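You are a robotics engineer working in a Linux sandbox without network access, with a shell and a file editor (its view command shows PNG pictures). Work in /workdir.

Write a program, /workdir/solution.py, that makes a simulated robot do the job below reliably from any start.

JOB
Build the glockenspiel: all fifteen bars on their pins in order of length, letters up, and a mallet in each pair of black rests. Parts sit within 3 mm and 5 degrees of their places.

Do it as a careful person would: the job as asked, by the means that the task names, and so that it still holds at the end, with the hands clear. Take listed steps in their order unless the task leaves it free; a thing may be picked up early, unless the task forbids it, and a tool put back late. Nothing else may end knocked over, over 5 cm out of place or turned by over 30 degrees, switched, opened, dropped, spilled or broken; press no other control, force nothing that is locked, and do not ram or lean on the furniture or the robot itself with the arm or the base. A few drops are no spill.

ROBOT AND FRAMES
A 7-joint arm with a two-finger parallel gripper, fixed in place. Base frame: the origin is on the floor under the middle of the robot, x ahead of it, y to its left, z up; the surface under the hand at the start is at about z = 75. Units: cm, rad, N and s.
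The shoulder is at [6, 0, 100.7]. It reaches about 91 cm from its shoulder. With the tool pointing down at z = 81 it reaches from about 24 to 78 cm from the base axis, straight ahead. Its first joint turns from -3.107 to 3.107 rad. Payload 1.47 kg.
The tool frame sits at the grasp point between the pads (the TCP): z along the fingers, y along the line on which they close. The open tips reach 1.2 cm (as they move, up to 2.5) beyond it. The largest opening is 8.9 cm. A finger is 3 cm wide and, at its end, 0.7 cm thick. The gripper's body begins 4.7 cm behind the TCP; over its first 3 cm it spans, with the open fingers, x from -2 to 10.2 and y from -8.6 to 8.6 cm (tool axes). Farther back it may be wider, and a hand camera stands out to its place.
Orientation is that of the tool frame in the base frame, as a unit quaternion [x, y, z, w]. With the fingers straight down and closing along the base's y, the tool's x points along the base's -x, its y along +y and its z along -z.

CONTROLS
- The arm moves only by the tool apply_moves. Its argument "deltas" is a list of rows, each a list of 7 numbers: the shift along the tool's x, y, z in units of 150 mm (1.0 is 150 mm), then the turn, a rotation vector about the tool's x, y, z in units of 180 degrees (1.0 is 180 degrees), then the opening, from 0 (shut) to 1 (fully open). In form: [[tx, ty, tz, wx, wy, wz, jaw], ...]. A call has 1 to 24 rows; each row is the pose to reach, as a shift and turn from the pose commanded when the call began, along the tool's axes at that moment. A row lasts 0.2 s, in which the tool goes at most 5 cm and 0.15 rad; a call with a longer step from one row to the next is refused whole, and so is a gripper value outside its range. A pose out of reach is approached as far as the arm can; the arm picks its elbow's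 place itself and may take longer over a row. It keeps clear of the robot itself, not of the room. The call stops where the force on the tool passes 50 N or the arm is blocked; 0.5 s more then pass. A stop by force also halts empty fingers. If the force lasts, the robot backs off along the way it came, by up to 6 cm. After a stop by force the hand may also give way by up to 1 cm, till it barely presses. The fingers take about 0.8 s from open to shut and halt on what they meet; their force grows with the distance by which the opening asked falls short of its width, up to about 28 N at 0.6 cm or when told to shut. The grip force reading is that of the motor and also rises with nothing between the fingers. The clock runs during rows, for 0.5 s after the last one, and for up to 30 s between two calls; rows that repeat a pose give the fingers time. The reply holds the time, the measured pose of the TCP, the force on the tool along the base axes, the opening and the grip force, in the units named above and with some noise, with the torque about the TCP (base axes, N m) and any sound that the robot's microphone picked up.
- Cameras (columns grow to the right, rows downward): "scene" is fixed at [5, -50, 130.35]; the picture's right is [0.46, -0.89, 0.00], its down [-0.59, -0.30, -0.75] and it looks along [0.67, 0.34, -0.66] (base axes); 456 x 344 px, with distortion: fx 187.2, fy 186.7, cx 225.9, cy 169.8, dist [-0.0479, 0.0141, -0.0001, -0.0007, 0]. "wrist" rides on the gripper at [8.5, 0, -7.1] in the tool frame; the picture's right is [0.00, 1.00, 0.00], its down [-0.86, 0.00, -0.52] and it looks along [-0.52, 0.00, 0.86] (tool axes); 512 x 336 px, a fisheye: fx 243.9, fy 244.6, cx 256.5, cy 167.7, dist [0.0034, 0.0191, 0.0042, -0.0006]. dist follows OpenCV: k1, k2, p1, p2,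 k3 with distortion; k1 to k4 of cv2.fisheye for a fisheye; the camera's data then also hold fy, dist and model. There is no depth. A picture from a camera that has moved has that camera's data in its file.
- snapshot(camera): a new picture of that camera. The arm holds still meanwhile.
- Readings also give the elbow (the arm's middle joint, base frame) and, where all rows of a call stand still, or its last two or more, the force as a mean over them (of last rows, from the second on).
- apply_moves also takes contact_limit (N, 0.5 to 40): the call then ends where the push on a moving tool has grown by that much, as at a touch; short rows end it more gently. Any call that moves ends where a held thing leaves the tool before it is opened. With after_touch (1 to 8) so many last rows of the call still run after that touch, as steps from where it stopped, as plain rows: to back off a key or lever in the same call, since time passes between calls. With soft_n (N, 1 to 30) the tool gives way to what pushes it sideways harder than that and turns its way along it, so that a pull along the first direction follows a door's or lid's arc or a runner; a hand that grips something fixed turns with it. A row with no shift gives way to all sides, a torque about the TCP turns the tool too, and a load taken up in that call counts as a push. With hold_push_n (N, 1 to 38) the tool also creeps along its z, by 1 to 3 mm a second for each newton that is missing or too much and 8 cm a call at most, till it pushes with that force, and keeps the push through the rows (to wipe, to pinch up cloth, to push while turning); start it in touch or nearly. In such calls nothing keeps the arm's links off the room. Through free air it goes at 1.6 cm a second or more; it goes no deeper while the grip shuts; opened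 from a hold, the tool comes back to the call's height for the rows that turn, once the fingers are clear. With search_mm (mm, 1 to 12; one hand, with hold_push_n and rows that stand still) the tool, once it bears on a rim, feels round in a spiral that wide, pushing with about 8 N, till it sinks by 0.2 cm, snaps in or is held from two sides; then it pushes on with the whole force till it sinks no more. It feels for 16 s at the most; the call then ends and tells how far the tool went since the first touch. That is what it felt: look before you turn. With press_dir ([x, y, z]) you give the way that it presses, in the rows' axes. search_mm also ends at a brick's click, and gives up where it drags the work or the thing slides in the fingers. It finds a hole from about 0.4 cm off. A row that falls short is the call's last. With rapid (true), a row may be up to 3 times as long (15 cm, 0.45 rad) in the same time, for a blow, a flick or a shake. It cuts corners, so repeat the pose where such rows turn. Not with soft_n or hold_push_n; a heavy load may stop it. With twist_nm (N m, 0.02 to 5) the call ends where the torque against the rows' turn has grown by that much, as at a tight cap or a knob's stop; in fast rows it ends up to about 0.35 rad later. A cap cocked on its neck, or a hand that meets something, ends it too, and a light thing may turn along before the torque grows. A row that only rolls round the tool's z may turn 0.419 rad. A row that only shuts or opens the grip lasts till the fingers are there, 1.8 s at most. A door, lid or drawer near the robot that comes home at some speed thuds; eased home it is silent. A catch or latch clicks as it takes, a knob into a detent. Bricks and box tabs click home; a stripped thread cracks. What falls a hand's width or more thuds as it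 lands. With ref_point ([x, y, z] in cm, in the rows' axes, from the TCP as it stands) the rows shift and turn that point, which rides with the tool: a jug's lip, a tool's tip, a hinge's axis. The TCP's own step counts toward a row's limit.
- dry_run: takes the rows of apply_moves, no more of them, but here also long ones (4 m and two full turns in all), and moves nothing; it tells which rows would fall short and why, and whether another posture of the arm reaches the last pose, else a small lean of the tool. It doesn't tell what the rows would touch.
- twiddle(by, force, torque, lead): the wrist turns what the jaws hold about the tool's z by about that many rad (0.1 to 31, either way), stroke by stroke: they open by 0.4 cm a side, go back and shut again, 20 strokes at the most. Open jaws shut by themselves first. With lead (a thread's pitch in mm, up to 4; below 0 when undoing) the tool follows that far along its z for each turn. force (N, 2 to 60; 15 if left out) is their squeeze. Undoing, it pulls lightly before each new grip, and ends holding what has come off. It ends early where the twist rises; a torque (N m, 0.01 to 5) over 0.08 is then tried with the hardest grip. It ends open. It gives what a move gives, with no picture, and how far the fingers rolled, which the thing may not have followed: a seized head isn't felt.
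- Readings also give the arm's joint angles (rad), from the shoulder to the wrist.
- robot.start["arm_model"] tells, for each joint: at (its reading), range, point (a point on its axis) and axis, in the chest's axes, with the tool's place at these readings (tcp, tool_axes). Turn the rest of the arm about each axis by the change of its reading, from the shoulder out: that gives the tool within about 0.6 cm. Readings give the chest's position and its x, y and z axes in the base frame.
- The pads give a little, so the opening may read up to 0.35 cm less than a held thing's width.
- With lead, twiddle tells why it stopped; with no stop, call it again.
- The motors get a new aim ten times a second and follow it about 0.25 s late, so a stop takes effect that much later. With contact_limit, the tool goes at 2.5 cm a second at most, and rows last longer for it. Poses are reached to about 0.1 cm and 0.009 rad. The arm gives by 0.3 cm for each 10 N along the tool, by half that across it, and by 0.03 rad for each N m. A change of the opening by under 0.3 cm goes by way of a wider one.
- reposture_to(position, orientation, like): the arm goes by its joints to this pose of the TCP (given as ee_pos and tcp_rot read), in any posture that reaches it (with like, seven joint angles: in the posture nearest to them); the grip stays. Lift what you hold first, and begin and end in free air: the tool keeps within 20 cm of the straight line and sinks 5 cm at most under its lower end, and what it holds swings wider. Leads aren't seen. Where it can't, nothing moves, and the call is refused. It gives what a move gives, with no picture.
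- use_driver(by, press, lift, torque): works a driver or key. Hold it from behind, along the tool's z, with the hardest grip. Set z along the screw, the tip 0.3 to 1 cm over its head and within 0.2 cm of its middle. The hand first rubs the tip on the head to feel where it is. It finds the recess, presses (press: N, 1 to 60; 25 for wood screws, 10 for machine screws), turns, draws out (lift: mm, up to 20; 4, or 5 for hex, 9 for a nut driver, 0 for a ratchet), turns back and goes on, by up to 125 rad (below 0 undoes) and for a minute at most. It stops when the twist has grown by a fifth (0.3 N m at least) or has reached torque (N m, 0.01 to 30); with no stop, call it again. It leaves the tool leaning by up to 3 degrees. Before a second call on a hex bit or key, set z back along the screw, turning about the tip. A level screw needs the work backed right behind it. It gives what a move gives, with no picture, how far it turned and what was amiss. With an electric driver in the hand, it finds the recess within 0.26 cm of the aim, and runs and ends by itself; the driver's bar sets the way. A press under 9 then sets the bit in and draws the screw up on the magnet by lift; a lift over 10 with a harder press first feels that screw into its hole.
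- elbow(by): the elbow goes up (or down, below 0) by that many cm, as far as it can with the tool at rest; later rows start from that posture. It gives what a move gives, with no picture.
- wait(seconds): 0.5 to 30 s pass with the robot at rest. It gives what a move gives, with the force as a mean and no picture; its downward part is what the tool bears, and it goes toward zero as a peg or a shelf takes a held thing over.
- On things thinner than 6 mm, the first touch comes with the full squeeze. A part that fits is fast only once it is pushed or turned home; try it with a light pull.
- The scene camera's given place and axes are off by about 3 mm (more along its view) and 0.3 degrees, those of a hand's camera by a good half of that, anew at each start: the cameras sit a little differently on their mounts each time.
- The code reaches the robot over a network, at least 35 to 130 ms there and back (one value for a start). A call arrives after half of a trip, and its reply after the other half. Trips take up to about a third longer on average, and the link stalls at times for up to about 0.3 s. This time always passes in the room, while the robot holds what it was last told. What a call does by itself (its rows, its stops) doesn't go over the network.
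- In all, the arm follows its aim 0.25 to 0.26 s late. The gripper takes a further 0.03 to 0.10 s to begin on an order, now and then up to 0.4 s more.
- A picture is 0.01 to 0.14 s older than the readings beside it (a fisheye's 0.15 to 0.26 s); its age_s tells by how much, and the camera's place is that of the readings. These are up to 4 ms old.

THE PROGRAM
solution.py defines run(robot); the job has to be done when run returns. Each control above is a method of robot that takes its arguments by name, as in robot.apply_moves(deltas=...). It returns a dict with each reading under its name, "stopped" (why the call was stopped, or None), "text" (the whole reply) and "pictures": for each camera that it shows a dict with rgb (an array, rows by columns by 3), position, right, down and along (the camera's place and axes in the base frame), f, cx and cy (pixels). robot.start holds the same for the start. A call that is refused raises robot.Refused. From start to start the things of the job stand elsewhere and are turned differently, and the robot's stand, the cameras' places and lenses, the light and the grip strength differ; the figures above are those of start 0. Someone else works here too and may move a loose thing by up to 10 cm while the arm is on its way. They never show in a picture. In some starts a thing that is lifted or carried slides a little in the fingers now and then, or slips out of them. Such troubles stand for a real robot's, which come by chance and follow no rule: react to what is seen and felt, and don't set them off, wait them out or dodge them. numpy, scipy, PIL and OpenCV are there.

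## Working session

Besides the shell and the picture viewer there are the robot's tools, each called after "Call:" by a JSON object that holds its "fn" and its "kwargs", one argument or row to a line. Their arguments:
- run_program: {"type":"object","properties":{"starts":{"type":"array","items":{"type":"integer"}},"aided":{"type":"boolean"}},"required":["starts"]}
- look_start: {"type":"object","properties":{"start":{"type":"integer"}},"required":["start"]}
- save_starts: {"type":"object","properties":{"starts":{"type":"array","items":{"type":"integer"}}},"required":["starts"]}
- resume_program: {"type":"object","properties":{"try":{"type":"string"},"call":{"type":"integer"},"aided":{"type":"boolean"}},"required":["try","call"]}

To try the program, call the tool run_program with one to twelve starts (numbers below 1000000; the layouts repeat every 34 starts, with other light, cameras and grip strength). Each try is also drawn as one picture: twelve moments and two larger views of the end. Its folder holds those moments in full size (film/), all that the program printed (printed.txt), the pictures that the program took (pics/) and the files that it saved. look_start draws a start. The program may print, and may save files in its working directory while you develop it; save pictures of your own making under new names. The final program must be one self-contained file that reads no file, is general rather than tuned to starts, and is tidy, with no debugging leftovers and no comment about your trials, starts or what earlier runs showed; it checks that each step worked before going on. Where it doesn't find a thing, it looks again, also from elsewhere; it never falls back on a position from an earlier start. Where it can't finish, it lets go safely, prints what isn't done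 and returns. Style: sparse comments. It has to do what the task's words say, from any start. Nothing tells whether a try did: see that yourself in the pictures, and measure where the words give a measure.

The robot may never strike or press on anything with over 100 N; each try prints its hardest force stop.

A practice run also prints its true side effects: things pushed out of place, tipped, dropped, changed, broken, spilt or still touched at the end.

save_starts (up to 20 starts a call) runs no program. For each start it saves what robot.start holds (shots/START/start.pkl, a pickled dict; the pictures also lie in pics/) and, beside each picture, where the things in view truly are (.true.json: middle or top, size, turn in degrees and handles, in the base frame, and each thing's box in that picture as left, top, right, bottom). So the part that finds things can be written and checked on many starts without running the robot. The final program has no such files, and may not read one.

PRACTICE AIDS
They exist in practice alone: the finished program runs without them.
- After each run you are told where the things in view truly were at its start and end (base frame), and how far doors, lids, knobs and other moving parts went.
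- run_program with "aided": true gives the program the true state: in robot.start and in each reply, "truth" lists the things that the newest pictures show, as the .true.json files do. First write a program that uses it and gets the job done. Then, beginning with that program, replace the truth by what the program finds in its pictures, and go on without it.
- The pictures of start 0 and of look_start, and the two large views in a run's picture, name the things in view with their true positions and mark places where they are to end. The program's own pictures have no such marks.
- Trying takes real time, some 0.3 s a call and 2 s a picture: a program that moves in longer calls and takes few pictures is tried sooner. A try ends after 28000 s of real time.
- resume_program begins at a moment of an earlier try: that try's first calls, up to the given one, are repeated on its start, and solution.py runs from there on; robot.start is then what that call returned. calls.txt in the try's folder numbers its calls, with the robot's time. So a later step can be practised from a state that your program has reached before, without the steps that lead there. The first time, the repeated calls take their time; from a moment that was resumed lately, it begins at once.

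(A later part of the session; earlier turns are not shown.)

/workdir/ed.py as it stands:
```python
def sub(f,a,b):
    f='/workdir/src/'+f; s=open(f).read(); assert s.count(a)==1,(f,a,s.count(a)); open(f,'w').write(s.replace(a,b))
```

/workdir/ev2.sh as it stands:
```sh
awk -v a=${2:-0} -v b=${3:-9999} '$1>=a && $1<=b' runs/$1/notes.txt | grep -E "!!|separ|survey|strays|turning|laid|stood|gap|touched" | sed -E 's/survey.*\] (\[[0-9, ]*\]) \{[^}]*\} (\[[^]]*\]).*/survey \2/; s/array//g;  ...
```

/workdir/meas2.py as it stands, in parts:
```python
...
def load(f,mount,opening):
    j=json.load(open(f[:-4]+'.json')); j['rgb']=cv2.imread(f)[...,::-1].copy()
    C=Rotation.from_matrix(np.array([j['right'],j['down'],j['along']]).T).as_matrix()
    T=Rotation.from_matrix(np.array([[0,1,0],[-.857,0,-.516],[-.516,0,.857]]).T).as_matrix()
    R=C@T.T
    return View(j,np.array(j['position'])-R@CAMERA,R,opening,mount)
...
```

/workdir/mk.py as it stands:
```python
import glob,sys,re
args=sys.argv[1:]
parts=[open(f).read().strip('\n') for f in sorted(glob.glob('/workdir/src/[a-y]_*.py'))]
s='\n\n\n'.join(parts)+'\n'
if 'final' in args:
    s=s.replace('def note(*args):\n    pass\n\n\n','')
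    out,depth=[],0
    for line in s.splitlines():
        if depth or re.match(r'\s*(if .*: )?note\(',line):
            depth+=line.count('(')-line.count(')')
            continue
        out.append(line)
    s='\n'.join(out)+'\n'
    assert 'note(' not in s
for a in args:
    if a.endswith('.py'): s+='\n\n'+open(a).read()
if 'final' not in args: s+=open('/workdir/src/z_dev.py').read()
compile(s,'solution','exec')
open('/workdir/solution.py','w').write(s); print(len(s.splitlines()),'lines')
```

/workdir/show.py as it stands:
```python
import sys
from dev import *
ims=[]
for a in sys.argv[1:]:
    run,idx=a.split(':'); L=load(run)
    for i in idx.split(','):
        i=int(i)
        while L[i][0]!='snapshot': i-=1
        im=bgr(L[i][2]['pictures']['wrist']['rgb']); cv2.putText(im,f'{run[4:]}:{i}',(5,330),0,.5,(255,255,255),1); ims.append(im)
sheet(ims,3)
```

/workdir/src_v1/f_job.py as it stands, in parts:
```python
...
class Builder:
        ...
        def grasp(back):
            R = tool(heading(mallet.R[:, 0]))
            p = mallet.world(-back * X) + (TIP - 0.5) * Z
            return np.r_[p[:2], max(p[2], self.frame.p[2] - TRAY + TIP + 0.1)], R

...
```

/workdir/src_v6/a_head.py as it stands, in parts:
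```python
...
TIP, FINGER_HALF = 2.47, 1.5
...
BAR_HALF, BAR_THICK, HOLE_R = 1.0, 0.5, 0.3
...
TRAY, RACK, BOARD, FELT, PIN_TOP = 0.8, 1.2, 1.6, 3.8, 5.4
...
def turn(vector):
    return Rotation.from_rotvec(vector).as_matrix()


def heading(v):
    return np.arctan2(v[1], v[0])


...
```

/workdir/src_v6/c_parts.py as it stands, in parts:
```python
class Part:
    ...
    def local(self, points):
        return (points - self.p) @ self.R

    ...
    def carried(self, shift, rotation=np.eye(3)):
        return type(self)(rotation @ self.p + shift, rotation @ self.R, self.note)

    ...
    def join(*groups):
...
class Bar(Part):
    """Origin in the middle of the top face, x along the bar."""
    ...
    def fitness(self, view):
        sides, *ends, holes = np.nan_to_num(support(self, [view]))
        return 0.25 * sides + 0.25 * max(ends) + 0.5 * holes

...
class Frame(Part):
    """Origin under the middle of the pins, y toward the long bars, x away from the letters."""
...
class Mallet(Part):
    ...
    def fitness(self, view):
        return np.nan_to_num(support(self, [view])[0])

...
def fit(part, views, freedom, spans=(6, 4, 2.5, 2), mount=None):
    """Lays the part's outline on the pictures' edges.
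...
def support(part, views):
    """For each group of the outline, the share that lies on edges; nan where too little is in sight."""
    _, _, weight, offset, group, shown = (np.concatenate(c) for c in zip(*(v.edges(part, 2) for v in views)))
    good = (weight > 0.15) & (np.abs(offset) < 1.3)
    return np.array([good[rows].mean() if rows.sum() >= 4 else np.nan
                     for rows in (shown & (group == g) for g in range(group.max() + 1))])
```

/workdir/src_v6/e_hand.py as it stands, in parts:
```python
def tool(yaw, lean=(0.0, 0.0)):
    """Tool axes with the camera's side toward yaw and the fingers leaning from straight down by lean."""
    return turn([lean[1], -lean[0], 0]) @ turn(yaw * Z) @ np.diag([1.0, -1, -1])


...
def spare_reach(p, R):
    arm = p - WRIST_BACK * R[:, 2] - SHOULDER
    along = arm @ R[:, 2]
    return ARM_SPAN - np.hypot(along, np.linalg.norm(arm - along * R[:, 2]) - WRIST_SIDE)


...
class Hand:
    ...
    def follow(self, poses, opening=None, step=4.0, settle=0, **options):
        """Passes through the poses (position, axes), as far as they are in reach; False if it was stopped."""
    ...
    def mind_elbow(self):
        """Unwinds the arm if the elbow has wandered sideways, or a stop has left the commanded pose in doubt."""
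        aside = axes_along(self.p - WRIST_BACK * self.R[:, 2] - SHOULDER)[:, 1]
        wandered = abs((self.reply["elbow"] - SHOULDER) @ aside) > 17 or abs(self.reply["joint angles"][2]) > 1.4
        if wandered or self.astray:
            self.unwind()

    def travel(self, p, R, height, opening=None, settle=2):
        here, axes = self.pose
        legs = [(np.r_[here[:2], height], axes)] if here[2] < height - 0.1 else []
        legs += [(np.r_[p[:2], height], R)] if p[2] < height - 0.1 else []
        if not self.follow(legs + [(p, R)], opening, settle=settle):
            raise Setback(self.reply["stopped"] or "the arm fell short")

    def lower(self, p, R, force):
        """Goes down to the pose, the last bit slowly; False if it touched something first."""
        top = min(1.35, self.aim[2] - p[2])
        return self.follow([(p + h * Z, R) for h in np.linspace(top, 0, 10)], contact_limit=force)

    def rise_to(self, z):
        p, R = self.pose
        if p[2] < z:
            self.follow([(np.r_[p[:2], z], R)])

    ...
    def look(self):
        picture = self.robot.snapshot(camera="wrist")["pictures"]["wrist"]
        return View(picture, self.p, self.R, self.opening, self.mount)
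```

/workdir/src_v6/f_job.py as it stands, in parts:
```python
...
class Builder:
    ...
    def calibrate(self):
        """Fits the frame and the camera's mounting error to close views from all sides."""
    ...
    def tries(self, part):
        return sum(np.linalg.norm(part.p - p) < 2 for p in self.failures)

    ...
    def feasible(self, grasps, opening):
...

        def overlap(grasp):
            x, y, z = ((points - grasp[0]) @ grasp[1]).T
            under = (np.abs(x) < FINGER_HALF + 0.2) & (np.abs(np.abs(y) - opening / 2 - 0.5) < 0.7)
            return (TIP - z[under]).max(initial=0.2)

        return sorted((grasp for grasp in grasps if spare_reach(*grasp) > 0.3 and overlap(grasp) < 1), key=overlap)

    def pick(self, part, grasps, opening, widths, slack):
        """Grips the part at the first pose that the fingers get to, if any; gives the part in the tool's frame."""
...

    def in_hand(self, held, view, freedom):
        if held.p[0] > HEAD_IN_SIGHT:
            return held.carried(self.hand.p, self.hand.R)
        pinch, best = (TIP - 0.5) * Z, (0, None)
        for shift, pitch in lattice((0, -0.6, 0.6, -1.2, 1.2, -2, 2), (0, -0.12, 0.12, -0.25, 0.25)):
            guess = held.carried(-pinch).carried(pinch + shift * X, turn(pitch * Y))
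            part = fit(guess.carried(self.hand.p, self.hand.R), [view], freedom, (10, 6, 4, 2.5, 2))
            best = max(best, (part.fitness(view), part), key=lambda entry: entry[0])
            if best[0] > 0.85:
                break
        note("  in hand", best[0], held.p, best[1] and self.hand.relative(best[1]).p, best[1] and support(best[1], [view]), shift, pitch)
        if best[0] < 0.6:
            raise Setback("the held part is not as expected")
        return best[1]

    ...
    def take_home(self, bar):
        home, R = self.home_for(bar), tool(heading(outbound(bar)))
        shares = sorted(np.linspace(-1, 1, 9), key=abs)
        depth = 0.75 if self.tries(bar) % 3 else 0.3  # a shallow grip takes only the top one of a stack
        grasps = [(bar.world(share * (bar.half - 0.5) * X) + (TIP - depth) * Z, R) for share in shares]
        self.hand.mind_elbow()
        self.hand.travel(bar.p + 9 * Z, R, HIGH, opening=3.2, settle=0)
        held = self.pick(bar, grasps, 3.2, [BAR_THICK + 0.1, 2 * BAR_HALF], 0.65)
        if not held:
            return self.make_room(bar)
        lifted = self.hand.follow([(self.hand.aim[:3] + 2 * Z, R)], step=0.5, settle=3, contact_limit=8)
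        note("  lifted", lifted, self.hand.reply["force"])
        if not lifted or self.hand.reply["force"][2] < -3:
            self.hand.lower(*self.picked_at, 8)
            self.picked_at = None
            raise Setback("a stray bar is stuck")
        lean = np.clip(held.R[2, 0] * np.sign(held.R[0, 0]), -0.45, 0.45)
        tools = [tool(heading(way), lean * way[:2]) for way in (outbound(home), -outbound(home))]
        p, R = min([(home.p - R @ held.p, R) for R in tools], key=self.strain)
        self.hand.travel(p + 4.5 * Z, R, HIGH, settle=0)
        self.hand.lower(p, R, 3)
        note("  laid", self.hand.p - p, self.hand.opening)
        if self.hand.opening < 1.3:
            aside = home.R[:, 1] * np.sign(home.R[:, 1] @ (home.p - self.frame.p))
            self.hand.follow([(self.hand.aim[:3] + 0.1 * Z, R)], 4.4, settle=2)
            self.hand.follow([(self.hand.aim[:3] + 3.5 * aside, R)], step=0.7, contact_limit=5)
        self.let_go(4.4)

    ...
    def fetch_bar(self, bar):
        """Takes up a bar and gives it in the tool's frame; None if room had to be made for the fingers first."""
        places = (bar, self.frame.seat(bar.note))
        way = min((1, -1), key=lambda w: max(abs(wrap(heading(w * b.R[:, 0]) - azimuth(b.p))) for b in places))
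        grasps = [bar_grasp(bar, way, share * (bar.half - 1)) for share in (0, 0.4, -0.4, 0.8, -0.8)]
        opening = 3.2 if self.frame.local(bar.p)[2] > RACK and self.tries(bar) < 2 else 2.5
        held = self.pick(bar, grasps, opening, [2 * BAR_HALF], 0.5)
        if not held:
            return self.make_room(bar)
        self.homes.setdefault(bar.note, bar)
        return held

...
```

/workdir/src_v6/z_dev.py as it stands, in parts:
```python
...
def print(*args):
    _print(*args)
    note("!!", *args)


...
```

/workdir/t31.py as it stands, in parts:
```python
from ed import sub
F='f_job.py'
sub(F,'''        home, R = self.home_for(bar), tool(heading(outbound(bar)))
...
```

Call:
{"fn": "resume_program", "kwargs": {
  "try": "042_start12",
  "call": 338
}}

```text
start 12: the program ran to its end; ended at 600 s after 26 calls; force stops 0; side effects: none; picture: runs/046_start12/film.png
truly, at the start (base frame, cm): glockenspiel frame middle [40.8, 18.0, 78.5], turned -90.0 degrees; chime bar middle [39.1, -7.0, 77.2], turned -93.0 degrees; chime bar middle [39.1, 53.2, 77.2], turned -88.0 degrees; chime bar middle [39.1, -22.3, 77.2], turned -90.0 degrees; chime bar middle [39.1, 43.0, 77.2], turned -92.0 degrees; chime bar middle [39.1, -12.1, 77.2], turned -87.0 degrees; chime bar middle [39.1, 58.3, 77.2], turned -89.0 degrees; chime bar middle [39.1, -17.2, 77.2], turned -91.0 degrees; chime bar middle [39.1, 48.1, 77.2], turned -93.0 degrees; chime bar middle [53.6, -17.2, 77.2], turned -88.0 degrees; chime bar middle [53.6, 58.3, 77.2], turned -90.0 degrees; chime bar middle [53.6, -12.1, 77.2], turned -92.0 degrees; chime bar middle [53.6, 43.0, 77.2], turned -87.0 degrees; chime bar middle [53.6, -22.3, 77.2], turned -89.0 degrees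; chime bar middle [53.6, 53.2, 77.2], turned -91.0 degrees; chime bar middle [53.6, -7.0, 77.2], turned -93.0 degrees
truly, at the end (base frame, cm): glockenspiel frame middle [41.0, 18.0, 78.5], turned -90.0 degrees; chime bar middle [41.0, -2.5, 76.0], turned 90.0 degrees; chime bar middle [41.4, 22.9, 79.8], turned -89.0 degrees; chime bar middle [41.4, 20.5, 79.8], turned -90.0 degrees; chime bar middle [41.4, 18.0, 79.8], turned -90.0 degrees; chime bar middle [41.6, 15.6, 79.8], turned -90.0 degrees; chime bar middle [41.6, 13.1, 79.8], turned -89.0 degrees; chime bar middle [41.6, 10.6, 79.8], turned -90.0 degrees; chime bar middle [41.5, 8.3, 79.8], turned -90.0 degrees; chime bar middle [41.6, 5.8, 79.8], turned -90.0 degrees; chime bar middle [41.6, 3.3, 79.8], turned -90.0 degrees; chime bar middle [41.7, 0.9, 79.8], turned -91.0 degrees; mallet middle [54.3, 18.0, 77.4], turned 90.0 degrees; mallet middle [58.0, 18.0, 77.4], turned -90.0 degrees; work board middle [44.3, 18.0, 76.4], turned -90.0 degrees; tumbler middle [71.0, -10.0, 79.6], turned -90.0 degrees
down True [-0.08 -0.06  0.02]
[ 0.69 -0.02  0.01] [1.4, 0.1, -1.2] [0.04, -0.01, 0.0]
[ 1.51 -0.02  0.  ] [0.2, 0.4, 0.7] [0.0, -0.03, -0.01]
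[2.19 0.01 0.01] [-0.4, -0.1, -0.2] [0.02, 0.01, 0.03]
[ 2.94 -0.03  0.01] [-0.2, -0.6, 0.1] [0.0, 0.02, -0.01]
[ 3.68  0.02 -0.01] [-0.4, 0.0, 0.1] [0.03, -0.01, 0.03]
[4.43 0.01 0.  ] [0.4, -0.2, -0.2] [0.01, 0.01, 0.04]
[5.22 0.05 0.01] [0.2, -0.5, 0.2] [-0.01, 0.0, 0.01]
down True [-0.09  0.05  0.01]
[ 0.19 -0.01  0.05] [-0.1, 0.1, 0.5] [0.0, 0.01, -0.01]
[0.43 0.01 0.05] [0.0, 0.5, -0.6] [0.0, 0.03, -0.02]
[0.68 0.01 0.03] [-0.9, 1.5, 0.0] [0.03, -0.02, -0.02]
[ 0.93 -0.02  0.04] [0.3, 0.4, -0.2] [-0.03, 0.02, -0.03]
[1.19 0.01 0.04] [-0.1, 0.5, 0.3] [0.0, -0.01, -0.03]
[ 1.41 -0.02  0.03] [-0.4, -0.6, 0.4] [-0.01, 0.01, -0.02]
[1.66 0.   0.03] [-0.3, -0.3, 0.0] [0.01, 0.05, -0.04]
[1.89 0.   0.04] [0.3, -0.4, 0.9] [0.0, 0.01, -0.01]
[ 2.13 -0.01  0.03] [-0.6, 0.4, -0.1] [0.02, -0.02, 0.0]
[ 2.35 -0.04  0.05] [-0.5, 0.0, 0.3] [0.01, -0.01, 0.01]
[ 2.62 -0.01  0.05] [-0.1, 0.3, -0.6] [-0.01, 0.04, 0.02]
```

```bash
cd /workdir && cat > x12.py <<'EOF'
def _try(robot):
    b = Builder(robot)
    h = b.hand
    bar = Bar([38.9, -2.46, 76.33], turn(0 * Z), 4)
    R0 = tool(0)
    def see():
        nonlocal bar
        h.travel(bar.p + 8 * Z, R0, 86, opening=4.4)
        v = h.look()
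        cands = [fit(bar.carried(dx * X + dy * Y), [v], [1, 1, 0, 0, 0, 0.2, 0], (20, 14, 8, 4, 2.5, 2)) for dx in (-2, 0, 2) for dy in (0, -0.7)]
        bar = max(cands, key=lambda c: c.fitness(v))
        bar.p += [0.13, -0.13, 0]
        print("bar", bar.p.round(2), round(heading(bar.R[:, 0]), 3), support(bar, [v]).round(2))
    see()
    for end, ahead, out in ((-1, 2.0, 1.2), (1, 2.0, 1.2)):
        way, away = -end * bar.R[:, 0], -bar.R[:, 1]
        R = tool(heading(bar.R[:, 0]))
        p = bar.p - (bar.half + FINGER_HALF + 0.5) * way + 0.6 * away + (TIP - BAR_THICK + 0.1) * Z
        h.travel(p + 3 * Z, R, 86, opening=0.1)
        t = h.lower(p, R, 3)
        print("down", t, (h.p - p).round(2))
        goal = p + (0.4 + ahead) * way + out * away + 0.15 * Z
        for _ in range(5):
            ok = h.follow([(goal, R)], step=0.25, contact_limit=8)
            print("swing", ok, (h.p - p).round(2), h.reply["force"], h.reply["text"][:0])
            if ok:
                break
            h.follow([(h.aim[:3] - 0.2 * way, R)])
        h.follow([(h.aim[:3] - 0.3 * way, R)])
        h.rise_to(84)
        see()


run = _try
EOF
python mk.py x12.py; grep -v "^ *$" runs/045_start12/calls.txt | sed -n 4,8p | cut -c1-400
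```

```text
1471 lines
4 7.4 s snapshot
5 10.4 s apply_moves
6 10.6 s snapshot
7 13.6 s apply_moves
8 13.8 s snapshot
```

Call:
{"fn": "resume_program", "kwargs": {
  "try": "042_start12",
  "call": 338
}}

```text
start 12: the program ran to its end; ended at 588 s after 16 calls; force stops 0; side effects: none; picture: runs/047_start12/film.png
truly, at the start (base frame, cm): glockenspiel frame middle [40.8, 18.0, 78.5], turned -90.0 degrees; chime bar middle [39.1, -7.0, 77.2], turned -93.0 degrees; chime bar middle [39.1, 53.2, 77.2], turned -88.0 degrees; chime bar middle [39.1, -22.3, 77.2], turned -90.0 degrees; chime bar middle [39.1, 43.0, 77.2], turned -92.0 degrees; chime bar middle [39.1, -12.1, 77.2], turned -87.0 degrees; chime bar middle [39.1, 58.3, 77.2], turned -89.0 degrees; chime bar middle [39.1, -17.2, 77.2], turned -91.0 degrees; chime bar middle [39.1, 48.1, 77.2], turned -93.0 degrees; chime bar middle [53.6, -17.2, 77.2], turned -88.0 degrees; chime bar middle [53.6, 58.3, 77.2], turned -90.0 degrees; chime bar middle [53.6, -12.1, 77.2], turned -92.0 degrees; chime bar middle [53.6, 43.0, 77.2], turned -87.0 degrees; chime bar middle [53.6, -22.3, 77.2], turned -89.0 degrees; chime bar middle [53.6, 53.2, 77.2], turned -91.0 degrees; chime bar middle [53.6, -7.0, 77.2], turned -93.0 degrees
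truly, at the end (base frame, cm): glockenspiel frame middle [41.0, 18.0, 78.5], turned -90.0 degrees; chime bar middle [41.3, 35.3, 79.8], turned -90.0 degrees; chime bar middle [41.3, 32.8, 79.8], turned -89.0 degrees; chime bar middle [41.4, 30.2, 79.8], turned -90.0 degrees; chime bar middle [41.4, 27.8, 79.8], turned -90.0 degrees; chime bar middle [40.8, -2.7, 76.0], turned 90.0 degrees; chime bar middle [41.5, 22.9, 79.8], turned -89.0 degrees; chime bar middle [41.4, 20.5, 79.8], turned -90.0 degrees; chime bar middle [41.4, 18.0, 79.8], turned -90.0 degrees; chime bar middle [41.6, 15.6, 79.8], turned -90.0 degrees; chime bar middle [41.6, 13.1, 79.8], turned -89.0 degrees; chime bar middle [41.6, 10.6, 79.8], turned -90.0 degrees; chime bar middle [41.5, 8.3, 79.8], turned -90.0 degrees; chime bar middle [41.6, 5.8, 79.8], turned -90.0 degrees; chime bar middle [41.6, 3.3, 79.8], turned -90.0 degrees; chime bar middle [41.7, 0.9, 79.8], turned -91.0 degrees
bar [38.88 -2.48 76.33] 0.005 [0.06 1.   0.   0.38]
down True [-0.05  0.02  0.03]
swing True [ 2.41 -1.18  0.16] [0.2, -0.6, -0.3] 
bar [40.76 -2.6  76.33] 0.036 [0.   0.43 0.   0.33]
down False [-0.02  0.07  0.59]
swing True [-2.29 -1.28  0.33] [1.1, 0.0, 3.7] 
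bar [40.78 -2.61 76.33] 0.01 [0.11 0.14 0.   0.42]
```

```bash
cd /workdir && grep -E "DROP|survey" runs/042_start7/notes.txt | tail -14 | cut -c1-40,100-260 | head -5; ls runs/042_start7/film | tail -4; ./ev2.sh 042_start9 0 330 150 | tr ';' '\n' | grep -vE "^ *[0-9]+ (t-?[0-9])" | head -22; python show.py 042_start7:609,611,613 042_start9:60,62,64
```

```text
 398 survey [36.27 27.97 75.83] [0.94 0.3] [(array([49.27, 38.07, 77.47]), array([13.01, 10.09,  1.63])), (array([56.43, 27.07, 76.01]), array([20.17, -0.91,  0.18]))]
 423 !! DROP m0 1 11 [-0.9  -2.33  9.79]
 442 survey [36.26 27.96 75.83] [0.95 0.] [(array([49.23, 38.25, 77.49]), array([12.98, 10.28,  1.66])), (array([56.43, 27.09, 76.  ]), array([20.18, -0.88,  0.16]))]
 477 !! DROP m1 7 14 [  7.45 -11.13   9.
 496 survey [36.26 27.95 75.83] [0.96 0. 1} [] []
08_579s.png
09_718s.png
10_840s.png
11_967s.png
 30 survey [ 0.0 14. 3.0 4.0 11.0 9.9 7.0 6.0 7.9 1.0 2.1 13.0 12.0 5.0 9.0]
 63 DROP 3.0 12 22 [-0.4 -3.0 9.6]
 64 dropped
 82 strays [(([-0.6, -9.4, 3.4]), 13.0, ([-0.1, -0. , 0.9]))]
 82 survey [ 4. 11.0 9.9 7.0 6.0 7.9 1.1 2.0 13.0 12.0 5.1 9.0]
 85 a bar cannot be gripped
 101 strays [(([-0.7 , -9.5, 3.2]), 13.0, ([-0.2 , -0. , 0.9]))]
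 101 survey [ 4.0 11. 9.8 7.0 6.0 7.9 1.0 2.0 12.9 11.9 5.0 9. ]
 104 a bar cannot be gripped
 120 strays [(([ -6.9, -45.6, -0.0]), 8.0, ([-0.0, 0. , 1. ])), (([-0.8, -9.6 , 3.8]), 12.8, ([0.1, 0. , 0.9])), (([ -0.7, -10.2, 3.7]), 14.2, ([0.2, 
 120 survey [ 3.9 11.0 10.0 7.0 5.9 8.0 1.0 1.9 13.1 12.0 5.0 9.0]
 132 a bar cannot be gripped
 150 strays [(([-0.4, -9.5, 3.2]), 13.0, ([-0.1, -0. , 0.9]))]
 150 survey [ 4.0 10.9 9.9 7.0 6.1 8. 1.0 2.2 12.9 12.0 5.0 8.9]
 153 a bar cannot be gripped
 169 strays [(([ -0.6, -10.0, 3.4]), 13.8, ([-0.2, -0. , 0.9])), (([-0.6, -9.4, 3.2 ]), 13.0, ([0.1, 0. , 0.9]))]
 169 survey [ 4.0 10.9 9.9 7.0 6.0 8. 1.0 2.0 12.9 11.9 5.0 8.9]
 240 STOP
 258 strays [(([ -0.1, -12.2, 3.0]), 8.0, ([0.4, 0. , 0.9])), (([-0.9, -4.5, 3.0]), 8.6, ([-0.8, 0. , 0.5]))]
 258 survey [ 8.0 1.0 1.9 12.9 12. 5.0 8.9]
 261 a bar cannot be gripped
 277 strays [(([-0.7, -9.5, 3.5]), 13.0, ([-0.1, -0. , 0.9]))]
```

View /workdir/v/o.png

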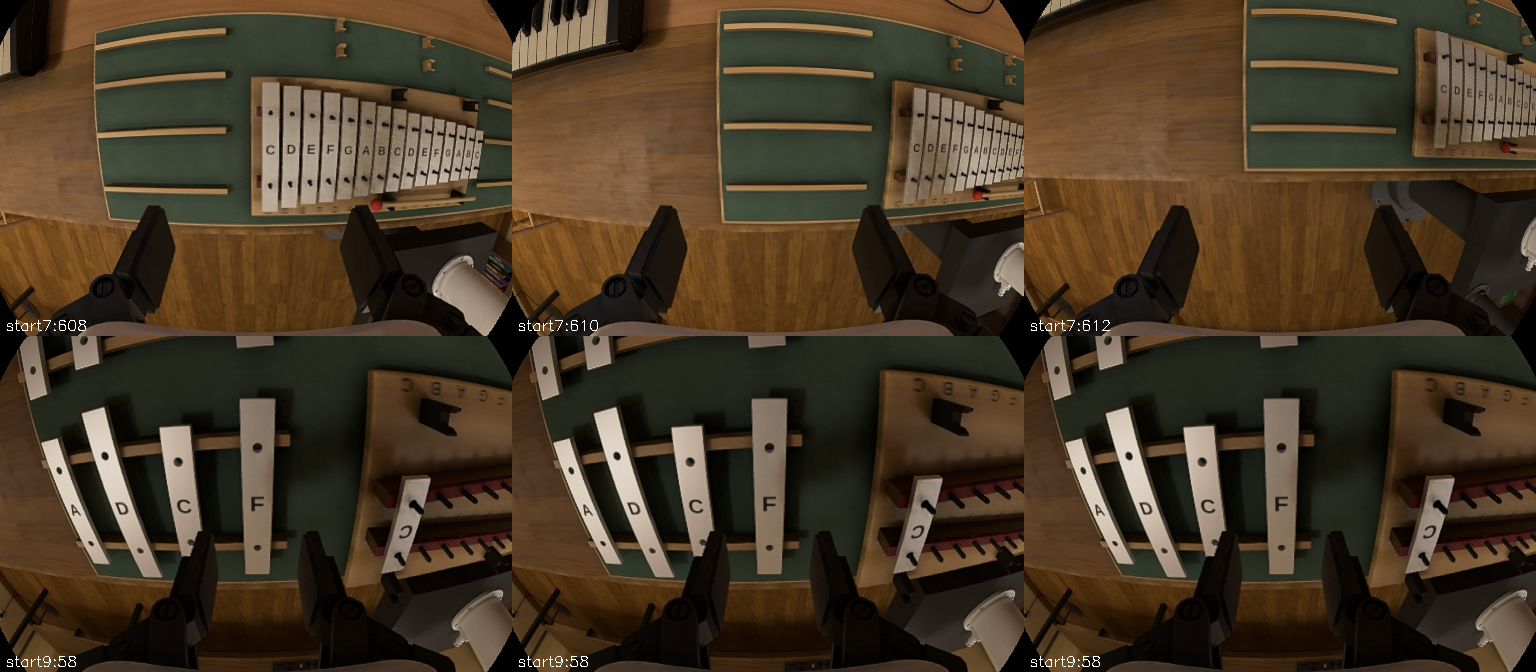

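```bash
cd /workdir && ls runs/042_start7 runs/042_start7/film; python show.py 042_start7:484,486,488 042_start9:74,76,78; python - <<'EOF'
import cv2
a=cv2.imread('/workdir/runs/042_start7/film.png'); print(a.shape)
h,w=a.shape[:2]
o=cv2.imread('/workdir/v/o.png')
b=a[int(h*0.58):]
b=cv2.resize(b,(o.shape[1],int(b.shape[0]*o.shape[1]/w)))
cv2.imwrite('/workdir/v/o2.png',cv2.vconcat([o,b]))
EOF
```

```text
runs/042_start7:
calls.txt
film
film.png
log.pkl
notes.txt
pics
printed.txt
solution.py

runs/042_start7/film:
00_0s.png
01_39s.png
02_80s.png
03_118s.png
04_169s.png
05_238s.png
06_298s.png
07_418s.png
08_579s.png
09_718s.png
10_840s.png
11_967s.png
(1000, 1280, 3)
```

View /workdir/v/o2.png

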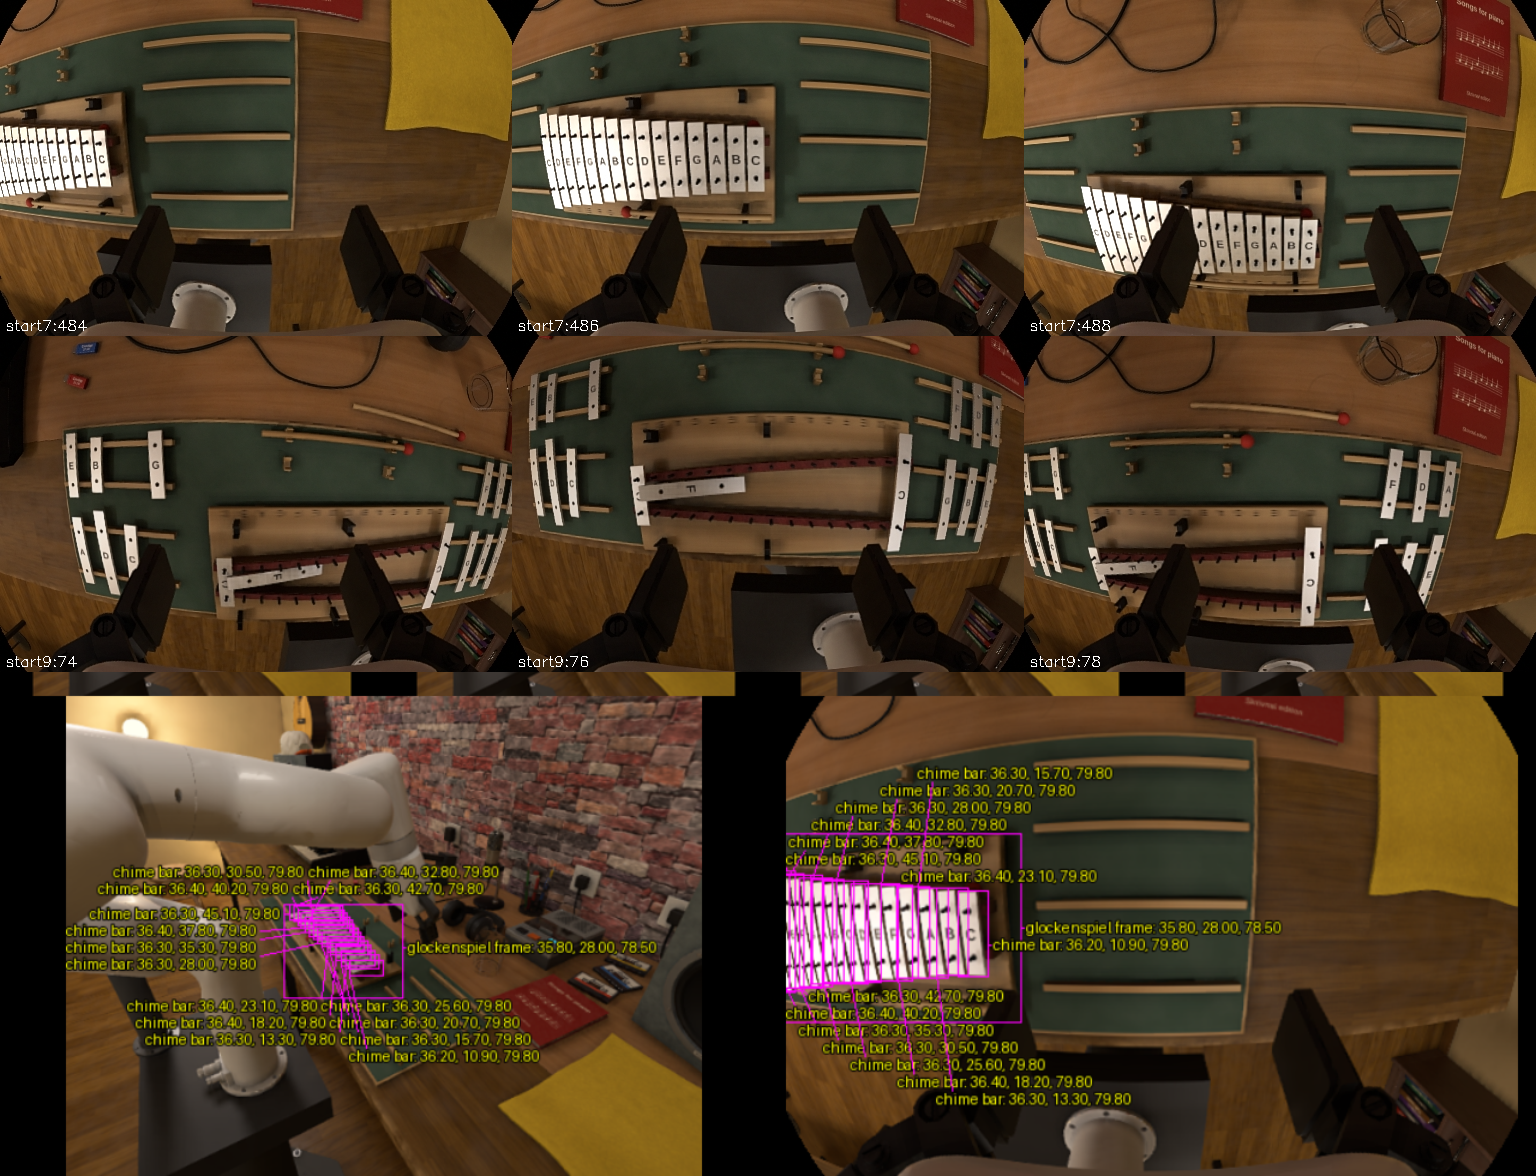

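```bash
cd /workdir && cat > t32.py <<'EOF'
import glob,re,pickle,numpy as np,json,os
from scipy.spatial.transform import Rotation as Ro
for d in sorted(glob.glob('runs/0*_start*')):
    if not os.path.exists(d+'/notes.txt'): continue
    N=open(d+'/notes.txt').read().splitlines()
    hits=[k for k,l in enumerate(N) if 'left the tool' in l and '!!' in l]
    if not hits: continue
    try: L=pickle.load(open(d+'/log.pkl','rb'))
    except Exception: continue
    out=[]
    for k in hits:
        i=int(N[k].split()[0])
        prev=[l for l in N[:k] if re.match(r'\s*\d+ (bar|mallet|  turning|strays)',l)]
        kind=prev[-1].split()[1] if prev else '?'
        sv=[l for l in N[:k] if ' survey ' in l or ' frame [' in l and not '  frame' in l]
        if not sv: continue
        f=np.array(re.search(r'\[([^\]]*)\]',sv[-1]).group(1).split(),float)
        r=L[i][2]; p=np.array(r['ee_pos'])-f
        row=re.search(r'row (\d+)',N[k]).group(1)
        out.append(f"{kind[:3]}({p[0]:.0f},{p[1]:.0f},{p[2]:.0f}) r{row}/{len(L[i][1].get('deltas',[]))}")
    print(d[5:], '; '.join(out))
EOF
python t32.py; python - <<'EOF'
import glob,json
r=[]
for s in range(34):
    for f in glob.glob(f'/workdir/shots/{s}/pics/*.true.json'):
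        t=json.load(open(f)); t=t if isinstance(t,list) else t.get('things',t)
        fr=[x for x in t if 'frame' in x.get('name','')]
        if fr: r.append((s,round(fr[0].get('turn',fr[0].get('turn_deg',0))))); break
print(r)
EOF
```

```text
011_start5 mal(20,-7,10) r4/8
012_start36 bar(-2,-13,10) r7/16
012_start41 bar(-2,-22,10) r7/15
013_start39 bar(-0,-17,9) r9/9
013_start40 bar(7,-21,10) r8/14
013_start50 bar(-1,17,10) r7/13
014_start42 bar(-2,-15,10) r8/15
015_start0 bar(-0,15,9) r11/11
016_start0 bar(5,-25,22) r8/22
020_start0 bar(-2,-11,10) r7/16; bar(-1,24,10) r7/11
021_start0 bar(1,-8,10) r12/14
022_start0 bar(2,7,10) r3/3; bar(-7,30,17) r8/22
027_start0 mal(-8,-11,10) r11/12
032_start59 bar(-2,26,10) r7/14
032_start61 bar(-0,-12,9) r13/13
034_start0 bar(-1,15,10) r8/13
036_start5 bar(9,25,10) r7/16
039_start0 tur(8,25,16) r9/22; tur(11,35,12) r10/22
040_start0 tur(3,-35,18) r7/22; tur(8,-40,15) r7/22
040_start3 bar(0,10,9) r9/9; tur(8,25,16) r7/22
041_start0 tur(2,-35,18) r10/22; tur(12,-40,14) r22/22
042_start9 bar(10,-23,10) r11/22
[(0, 0), (1, 0), (2, 0), (3, 0), (4, 0), (5, 0), (6, 0), (7, 0), (8, 0), (9, 0), (10, 0), (11, 0), (12, 0), (13, 0), (14, 0), (15, 0), (16, 0), (17, 0), (18, 0), (19, 0), (20, 0), (21, 0), (22, 0), (23, 0), (24, 0), (25, 0), (26, 0), (27, 0), (28, 0), (29, 0), (30, 0), (31, 0), (32, 0), (33, 0)]
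```

```bash
cd /workdir && python - <<'EOF'
import glob,json
r=[]
for s in range(34):
    for f in glob.glob(f'/workdir/shots/{s}/pics/*.true.json'):
        t=json.load(open(f)); t=t if isinstance(t,list) else t.get('things',t)
        fr=[x for x in t if 'frame' in x.get('name','')]
        if fr:
            if s==0: print(fr[0])
            k=[k for k in fr[0] if 'turn' in k or 'yaw' in k][0]
            r.append((s,round(fr[0][k]))); break
print(r)
EOF
```

```text
{'name': 'glockenspiel frame', 'centre': [45.8, 18.0, 78.5], 'size': [39.0, 19.0, 5.4], 'yaw': -90.0, 'tilt': 0, 'foot_top_z': [75.8, 81.2], 'box': [279, 75, 474, 185]}
[(0, -90), (1, -45), (2, -90), (3, -90), (4, -90), (5, -90), (6, -90), (7, -90), (8, -90), (9, 93), (10, -90), (11, -90), (12, -90), (13, -90), (14, -90), (15, -90), (16, -90), (17, -90), (18, -90), (19, -90), (20, -90), (21, -90), (22, -90), (23, -90), (24, -90), (25, -90), (26, -90), (27, -90), (28, -90), (29, -90), (30, -90), (31, -90), (32, -90), (33, -90)]
```

```bash
cd /workdir && ./ev2.sh 042_start26 0 420 130 | tr ';' '\n' | sed -E 's/survey.*/sv/' | tr '\n' ';' | cut -c1-1500; grep -E "^ *[0-9]+ bar 11" runs/042_start26/notes.txt | head -3; grep -E "survey" runs/042_start26/notes.txt | head -1 | cut -c1-40; python - <<'EOF'
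from dev import *
import re
N=open('/workdir/runs/042_start26/notes.txt').read().splitlines()
print([l.split()[0] for l in N if re.match(r' *\d+ bar 11',l)][:3])
EOF
```

```text
 30 sv; 72 DROP 11.0 6 15 [ 1.2 -6.2 9.6]; 73 dropped; 91 sv; 93 a bar cannot be gripped; 109 sv; 111 a bar cannot be gripped; 127 sv; 147 DROP 4.0 11 15 [0.0 7.3 9.3]; 148 dropped; 166 strays [(([-0.1, 4.5, 5.6]), 13.4, ([ 0., -0., 1.])), (([10.8, 6.2, 0.6 ]), 9.2, ([-0. , -0.0, 1. ])), (([10.8, 6.3, 0.2]), 9; 166 sv; 175 laid [ 0.0 -0.0 1.1] 0.4; 196 strays [(([10.9, 6.3, 0.5]), 9.6, ([0., 0., 1.])), (([10.8, 6.2, 0.5]), 9.3, ([-0.0, -0.0, 1. ]))]; 196 sv; 199 a bar cannot be gripped; 215 sv; 282 DROP 8.0 8 14 [-0.1 -2.4 9.1]; 283 dropped; 301 strays [(([ 7.6, -10.2, 2.6]), 10.6, ([0.3, 0. , 0.9])), (([ 7.6 , -10.2, 2.5]), 10.7, ([-0.3, 0.0, 0.9]))]; 301 sv; 308 laid [0.0 0.0 0.0] 2.0; 324 sv; 387 a bar cannot be gripped; 403 sv; 407 a bar cannot be gripped;;
  68 bar 11.00 0 [48.74 53.02 77.62] 0.05 [1. 1. 1. 1.] 104.50
  93 bar 11.00 0 [47.32 34.33 76.41] 1.57 [1.   1.   1.   0.83] 141.10
 111 bar 11.00 0 [47.3  34.36 76.41] 1.57 [1.   1.   1.   0.88] 166.00
  30 survey [36.42 28.05 75.73] [0.87 0.
['68', '93', '111']
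```

```bash
cd /workdir && python show.py 042_start26:93,945,947 && python - <<'EOF'
import cv2
o=cv2.imread('/workdir/v/o.png'); cv2.imwrite('/workdir/v/o.png',cv2.resize(o[:336,:1024],None,fx=1.3,fy=1.3))
EOF
awk '$1>=93 && $1<=100' runs/042_start26/notes.txt | cut -c1-150
```

```text
  93   inspect [47.32 34.3  76.37] [-0.03 -0.03  0.06] 10.91 [1.   1.   1.   0.88]
  93   read 11 [0.97 0.78] 0.46
  93 bar 11.00 0 [47.32 34.33 76.41] 1.57 [1.   1.   1.   0.83] 141.10
  93 !! Setback: a bar cannot be gripped
```

View /workdir/v/o.png

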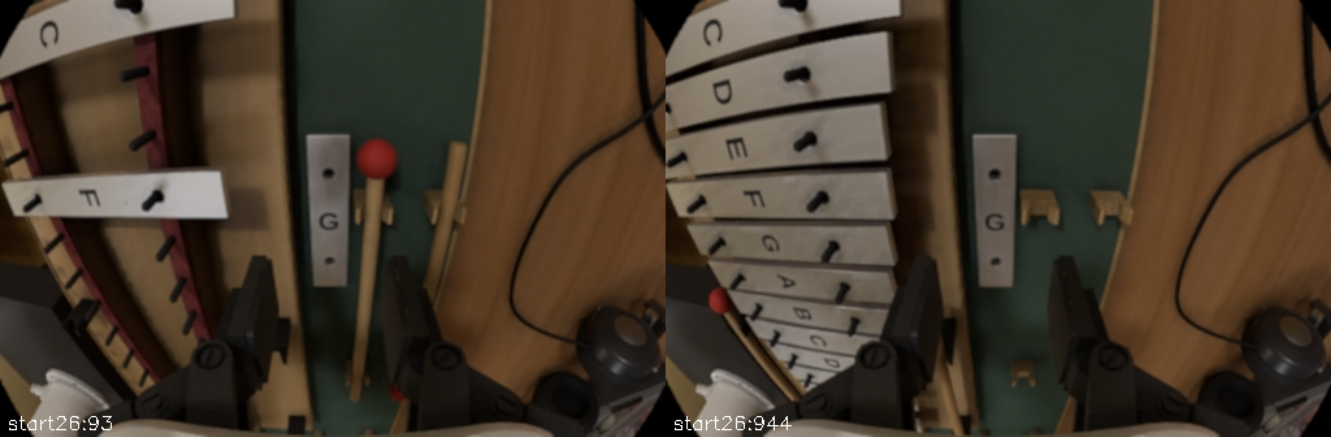

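```bash
cd /workdir && python - <<'EOF'
from ed import sub
F='f_job.py'
sub(F,'''        def overlap(grasp):
            x, y, z = ((points - grasp[0]) @ grasp[1]).T
            under = (np.abs(x) < FINGER_HALF + 0.2) & (np.abs(np.abs(y) - opening / 2 - 0.5) < 0.7)
            return (TIP - z[under]).max(initial=0.2)

        return sorted((grasp for grasp in grasps if spare_reach(*grasp) > 0.3 and overlap(grasp) < 1), key=overlap)
''','''        def overlap(grasp, thickness=1.2):
            x, y, z = ((points - grasp[0]) @ grasp[1]).T
            under = (np.abs(x) < FINGER_HALF + 0.2) & (np.abs(y) > opening / 2 - 0.2)
            return (TIP - z[under & (np.abs(y) < opening / 2 + thickness)]).max(initial=0.2)

        return sorted((grasp for grasp in grasps if spare_reach(*grasp) > 0.3 and overlap(grasp, 0.55) < 1),
                      key=overlap)
''')
sub(F,'''    def in_hand(self, held, view, freedom):''','''    def pick_bar(self, bar, grasps, widths, slack):
        """Where there is no room for an easy grip, tries with the fingers barely wider than the bar, ends first."""
        return self.pick(bar, grasps, 3.2, widths, slack) or self.pick(bar, grasps[::-1], 2.35, widths, slack)

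    def in_hand(self, held, view, freedom):''')
sub(F,"held = self.pick(bar, grasps, 3.2, [BAR_THICK + 0.1, 2 * BAR_HALF], 0.65)","held = self.pick_bar(bar, grasps, [BAR_THICK + 0.1, 2 * BAR_HALF], 0.65)")
sub(F,'''        opening = 3.2 if self.frame.local(bar.p)[2] > RACK and self.tries(bar) < 2 else 2.5
        held = self.pick(bar, grasps, opening, [2 * BAR_HALF], 0.5)
''','''        held = self.pick_bar(bar, grasps, [2 * BAR_HALF], 0.5)
''')
EOF
cat > x7.py <<'EOF'
def _known_frame(self):
    self.frame = Frame(_FRAME[:3], turn(_FRAME[3] * Z))
    self.hand.mind_elbow()
    self.calibrate()
    self.located = True
    self.homes = {n: Bar([_RACK[0] + x, _RACK[1] + y, 77.5], np.eye(3), n) for n, x, y in ((0, -2.2, -25), (3, -2.2, 25), (14, 12.3, -25))}


Builder.locate_frame = _known_frame
EOF
echo "_FRAME, _RACK = (34.0, 15.75, 75.83, 3.194), (36.3, 18)" > x13.py; python mk.py x7.py x13.py; grep -m1 " survey" runs/042_start9/notes.txt | cut -c1-50
```

```text
1453 lines
  30 survey [34.06 15.79 75.81] [0.94 0.97] [] {} 
```

Call:
{"fn": "resume_program", "kwargs": {
  "try": "042_start9",
  "call": 82
}}

```text
start 9: the program ran to its end; ended at 1682 s after 918 calls; force stops 0; side effects: none; picture: runs/048_start9/film.png
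truly, at the start (base frame, cm): glockenspiel frame middle [34.5, 15.8, 78.5], turned 93.0 degrees; chime bar middle [34.1, -7.0, 77.2], turned -93.0 degrees; chime bar middle [34.1, 53.2, 77.2], turned -88.0 degrees; chime bar middle [34.1, -22.3, 77.2], turned -90.0 degrees; chime bar middle [34.1, 43.0, 77.2], turned -92.0 degrees; chime bar middle [34.1, -12.1, 77.2], turned -87.0 degrees; chime bar middle [34.1, 58.3, 77.2], turned -89.0 degrees; chime bar middle [34.1, -17.2, 77.2], turned -91.0 degrees; chime bar middle [34.1, 48.1, 77.2], turned -93.0 degrees; chime bar middle [48.6, -17.2, 77.2], turned -88.0 degrees; chime bar middle [48.6, 58.3, 77.2], turned -90.0 degrees; chime bar middle [48.6, -12.1, 77.2], turned -92.0 degrees; chime bar middle [48.6, 43.0, 77.2], turned -87.0 degrees; chime bar middle [48.6, -22.3, 77.2], turned -89.0 degrees; chime bar middle [48.6, 53.2, 77.2], turned -91.0 degrees; chime bar middle [48.6, -7.0, 77.2], turned -93.0 degrees
truly, at the end (base frame, cm): glockenspiel frame middle [30.9, 15.5, 78.5], turned 102.0 degrees; chime bar middle [34.2, -1.3, 79.8], turned 102.0 degrees; chime bar middle [33.7, 1.1, 79.8], turned 102.0 degrees; chime bar middle [33.1, 3.5, 79.8], turned 102.0 degrees; chime bar middle [28.8, 25.9, 79.1], turned -165.0 degrees; chime bar middle [32.1, 8.3, 79.8], turned 102.0 degrees; chime bar middle [31.6, 10.6, 79.8], turned 103.0 degrees; chime bar middle [31.1, 13.0, 79.8], turned 102.0 degrees; chime bar middle [30.5, 15.4, 79.8], turned 102.0 degrees; chime bar middle [30.0, 17.7, 79.8], turned 102.0 degrees; chime bar middle [29.4, 20.2, 79.8], turned 103.0 degrees; chime bar middle [29.0, 22.5, 79.8], turned 102.0 degrees; chime bar middle [28.3, 24.9, 79.8], turned 102.0 degrees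; chime bar middle [27.8, 27.3, 80.0], turned 103.0 degrees; chime bar middle [48.6, 53.2, 77.2], turned -91.0 degrees; mallet middle [57.5, 5.4, 75.6], turned -94.0 degrees
Setback: a bar cannot be gripped
Setback: a bar cannot be gripped
Setback: a bar cannot be gripped
Setback: the grip missed
Setback: stopped in row 11: the held thing left the tool; the commanded pose is now the measured one
Setback: a bar cannot be gripped
Setback: the grip missed
Setback: a stray bar is stuck
Setback: the grip missed
Setback: a bar cannot be gripped
Setback: a bar is not down on its pins
Setback: a stray bar is stuck
Setback: the grip missed
Setback: a stray bar is stuck
Setback: a bar is not down on its pins
Setback: a stray bar is stuck
Setback: a stray bar is stuck
Setback: the arm fell short
Setback: a bar cannot be gripped
Setback: a bar cannot be gripped
Setback: a bar is not down on its pins
Setback: the arm fell short
Not in place: the 13.8 cm bar F, the 8.2 cm bar B, a mallet, a mallet
```

```bash
cd /workdir; ./ev2.sh 048_start9 0 150 170 | tr ';' '\n' | sed -E 's/survey.*/sv/' | tr '\n' ';' | cut -c1-2200; echo; grep -E " survey" runs/048_start9/notes.txt | cut -c1-33 | awk '{printf "%s %s %s; ", $1,$3,$4}'
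```

```text
 26 strays [(([ -0.6, -10.0, 3.5]), 13.8, ([0.2, 0. , 0.9])), (([-0.6, -9.6, 3.4]), 13.2, ([-0.2, -0. , 0.9]))]; 26 sv; 29 t1.2; 31 t1.5; 33 t1.8; 35 t2.2; 35 a bar cannot be gripped; 53 strays [(([-0.6, -9.4, 3.2]), 12.8, ([0.1, 0. , 0.9]))]; 53 sv; 58 t1.8; 60 t2.0; 62 t2.2; 62 a bar cannot be gripped; 80 strays [(([-0.6, -9.5, 3.2]), 13.0, ([-0.1, -0. , 0.9]))]; 80 sv; 85 t1.3; 87 t1.5; 89 t1.7; 91 t2.1; 93 t2.3; 93 a bar cannot be gripped; 111 strays [(([ -7. , -45.7, -0.1]), 8.4, ([ 0.0, -0. , 1. ])), (([-0.6, -9.4, 3.5]), 13.0, ([0.1, 0. , 0.9])), (([ -0.7, -10.3, 3.7 ]), 14.3, ([ 0.2, -0. , 0.9]))]; 111 sv; 115 t2.0; 117 t2.1; 119 t1.9; 121 t2.1; 123 t0.7; 125 t0.6; 127 the grip missed; 145 strays [(([-0.6, -9.5, 3.3]), 12.8, ([-0.1, -0. , 0.9]))]; 145 sv;;

26 [34.09 15.77; 53 [34.07 15.77; 80 [34.08 15.76; 111 [34.06 15.76; 145 [34.08 15.77; 236 [34.07 15.76; 265 [34.07 15.78; 287 [34.07 15.77; 312 [33.19 15.41; 334 [33.17 15.44; 351 [33.19 15.43; 440 [33.17 15.41; 477 [33.12 15.2; 512 [33.1 15.15; 537 [33.09 15.14; 564 [32.24 15.2; 598 [32.26 15.21; 644 [32.25 15.21; 682 [32.25 15.23; 708 [31.42 15.27; 734 [31.43 15.29; 760 [30.66 15.33; 782 [30.65 15.35; 813 [30.55 15.32; 842 [30.54 15.36; 874 [30.56 15.34; 914 [30.53 15.35; 
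```

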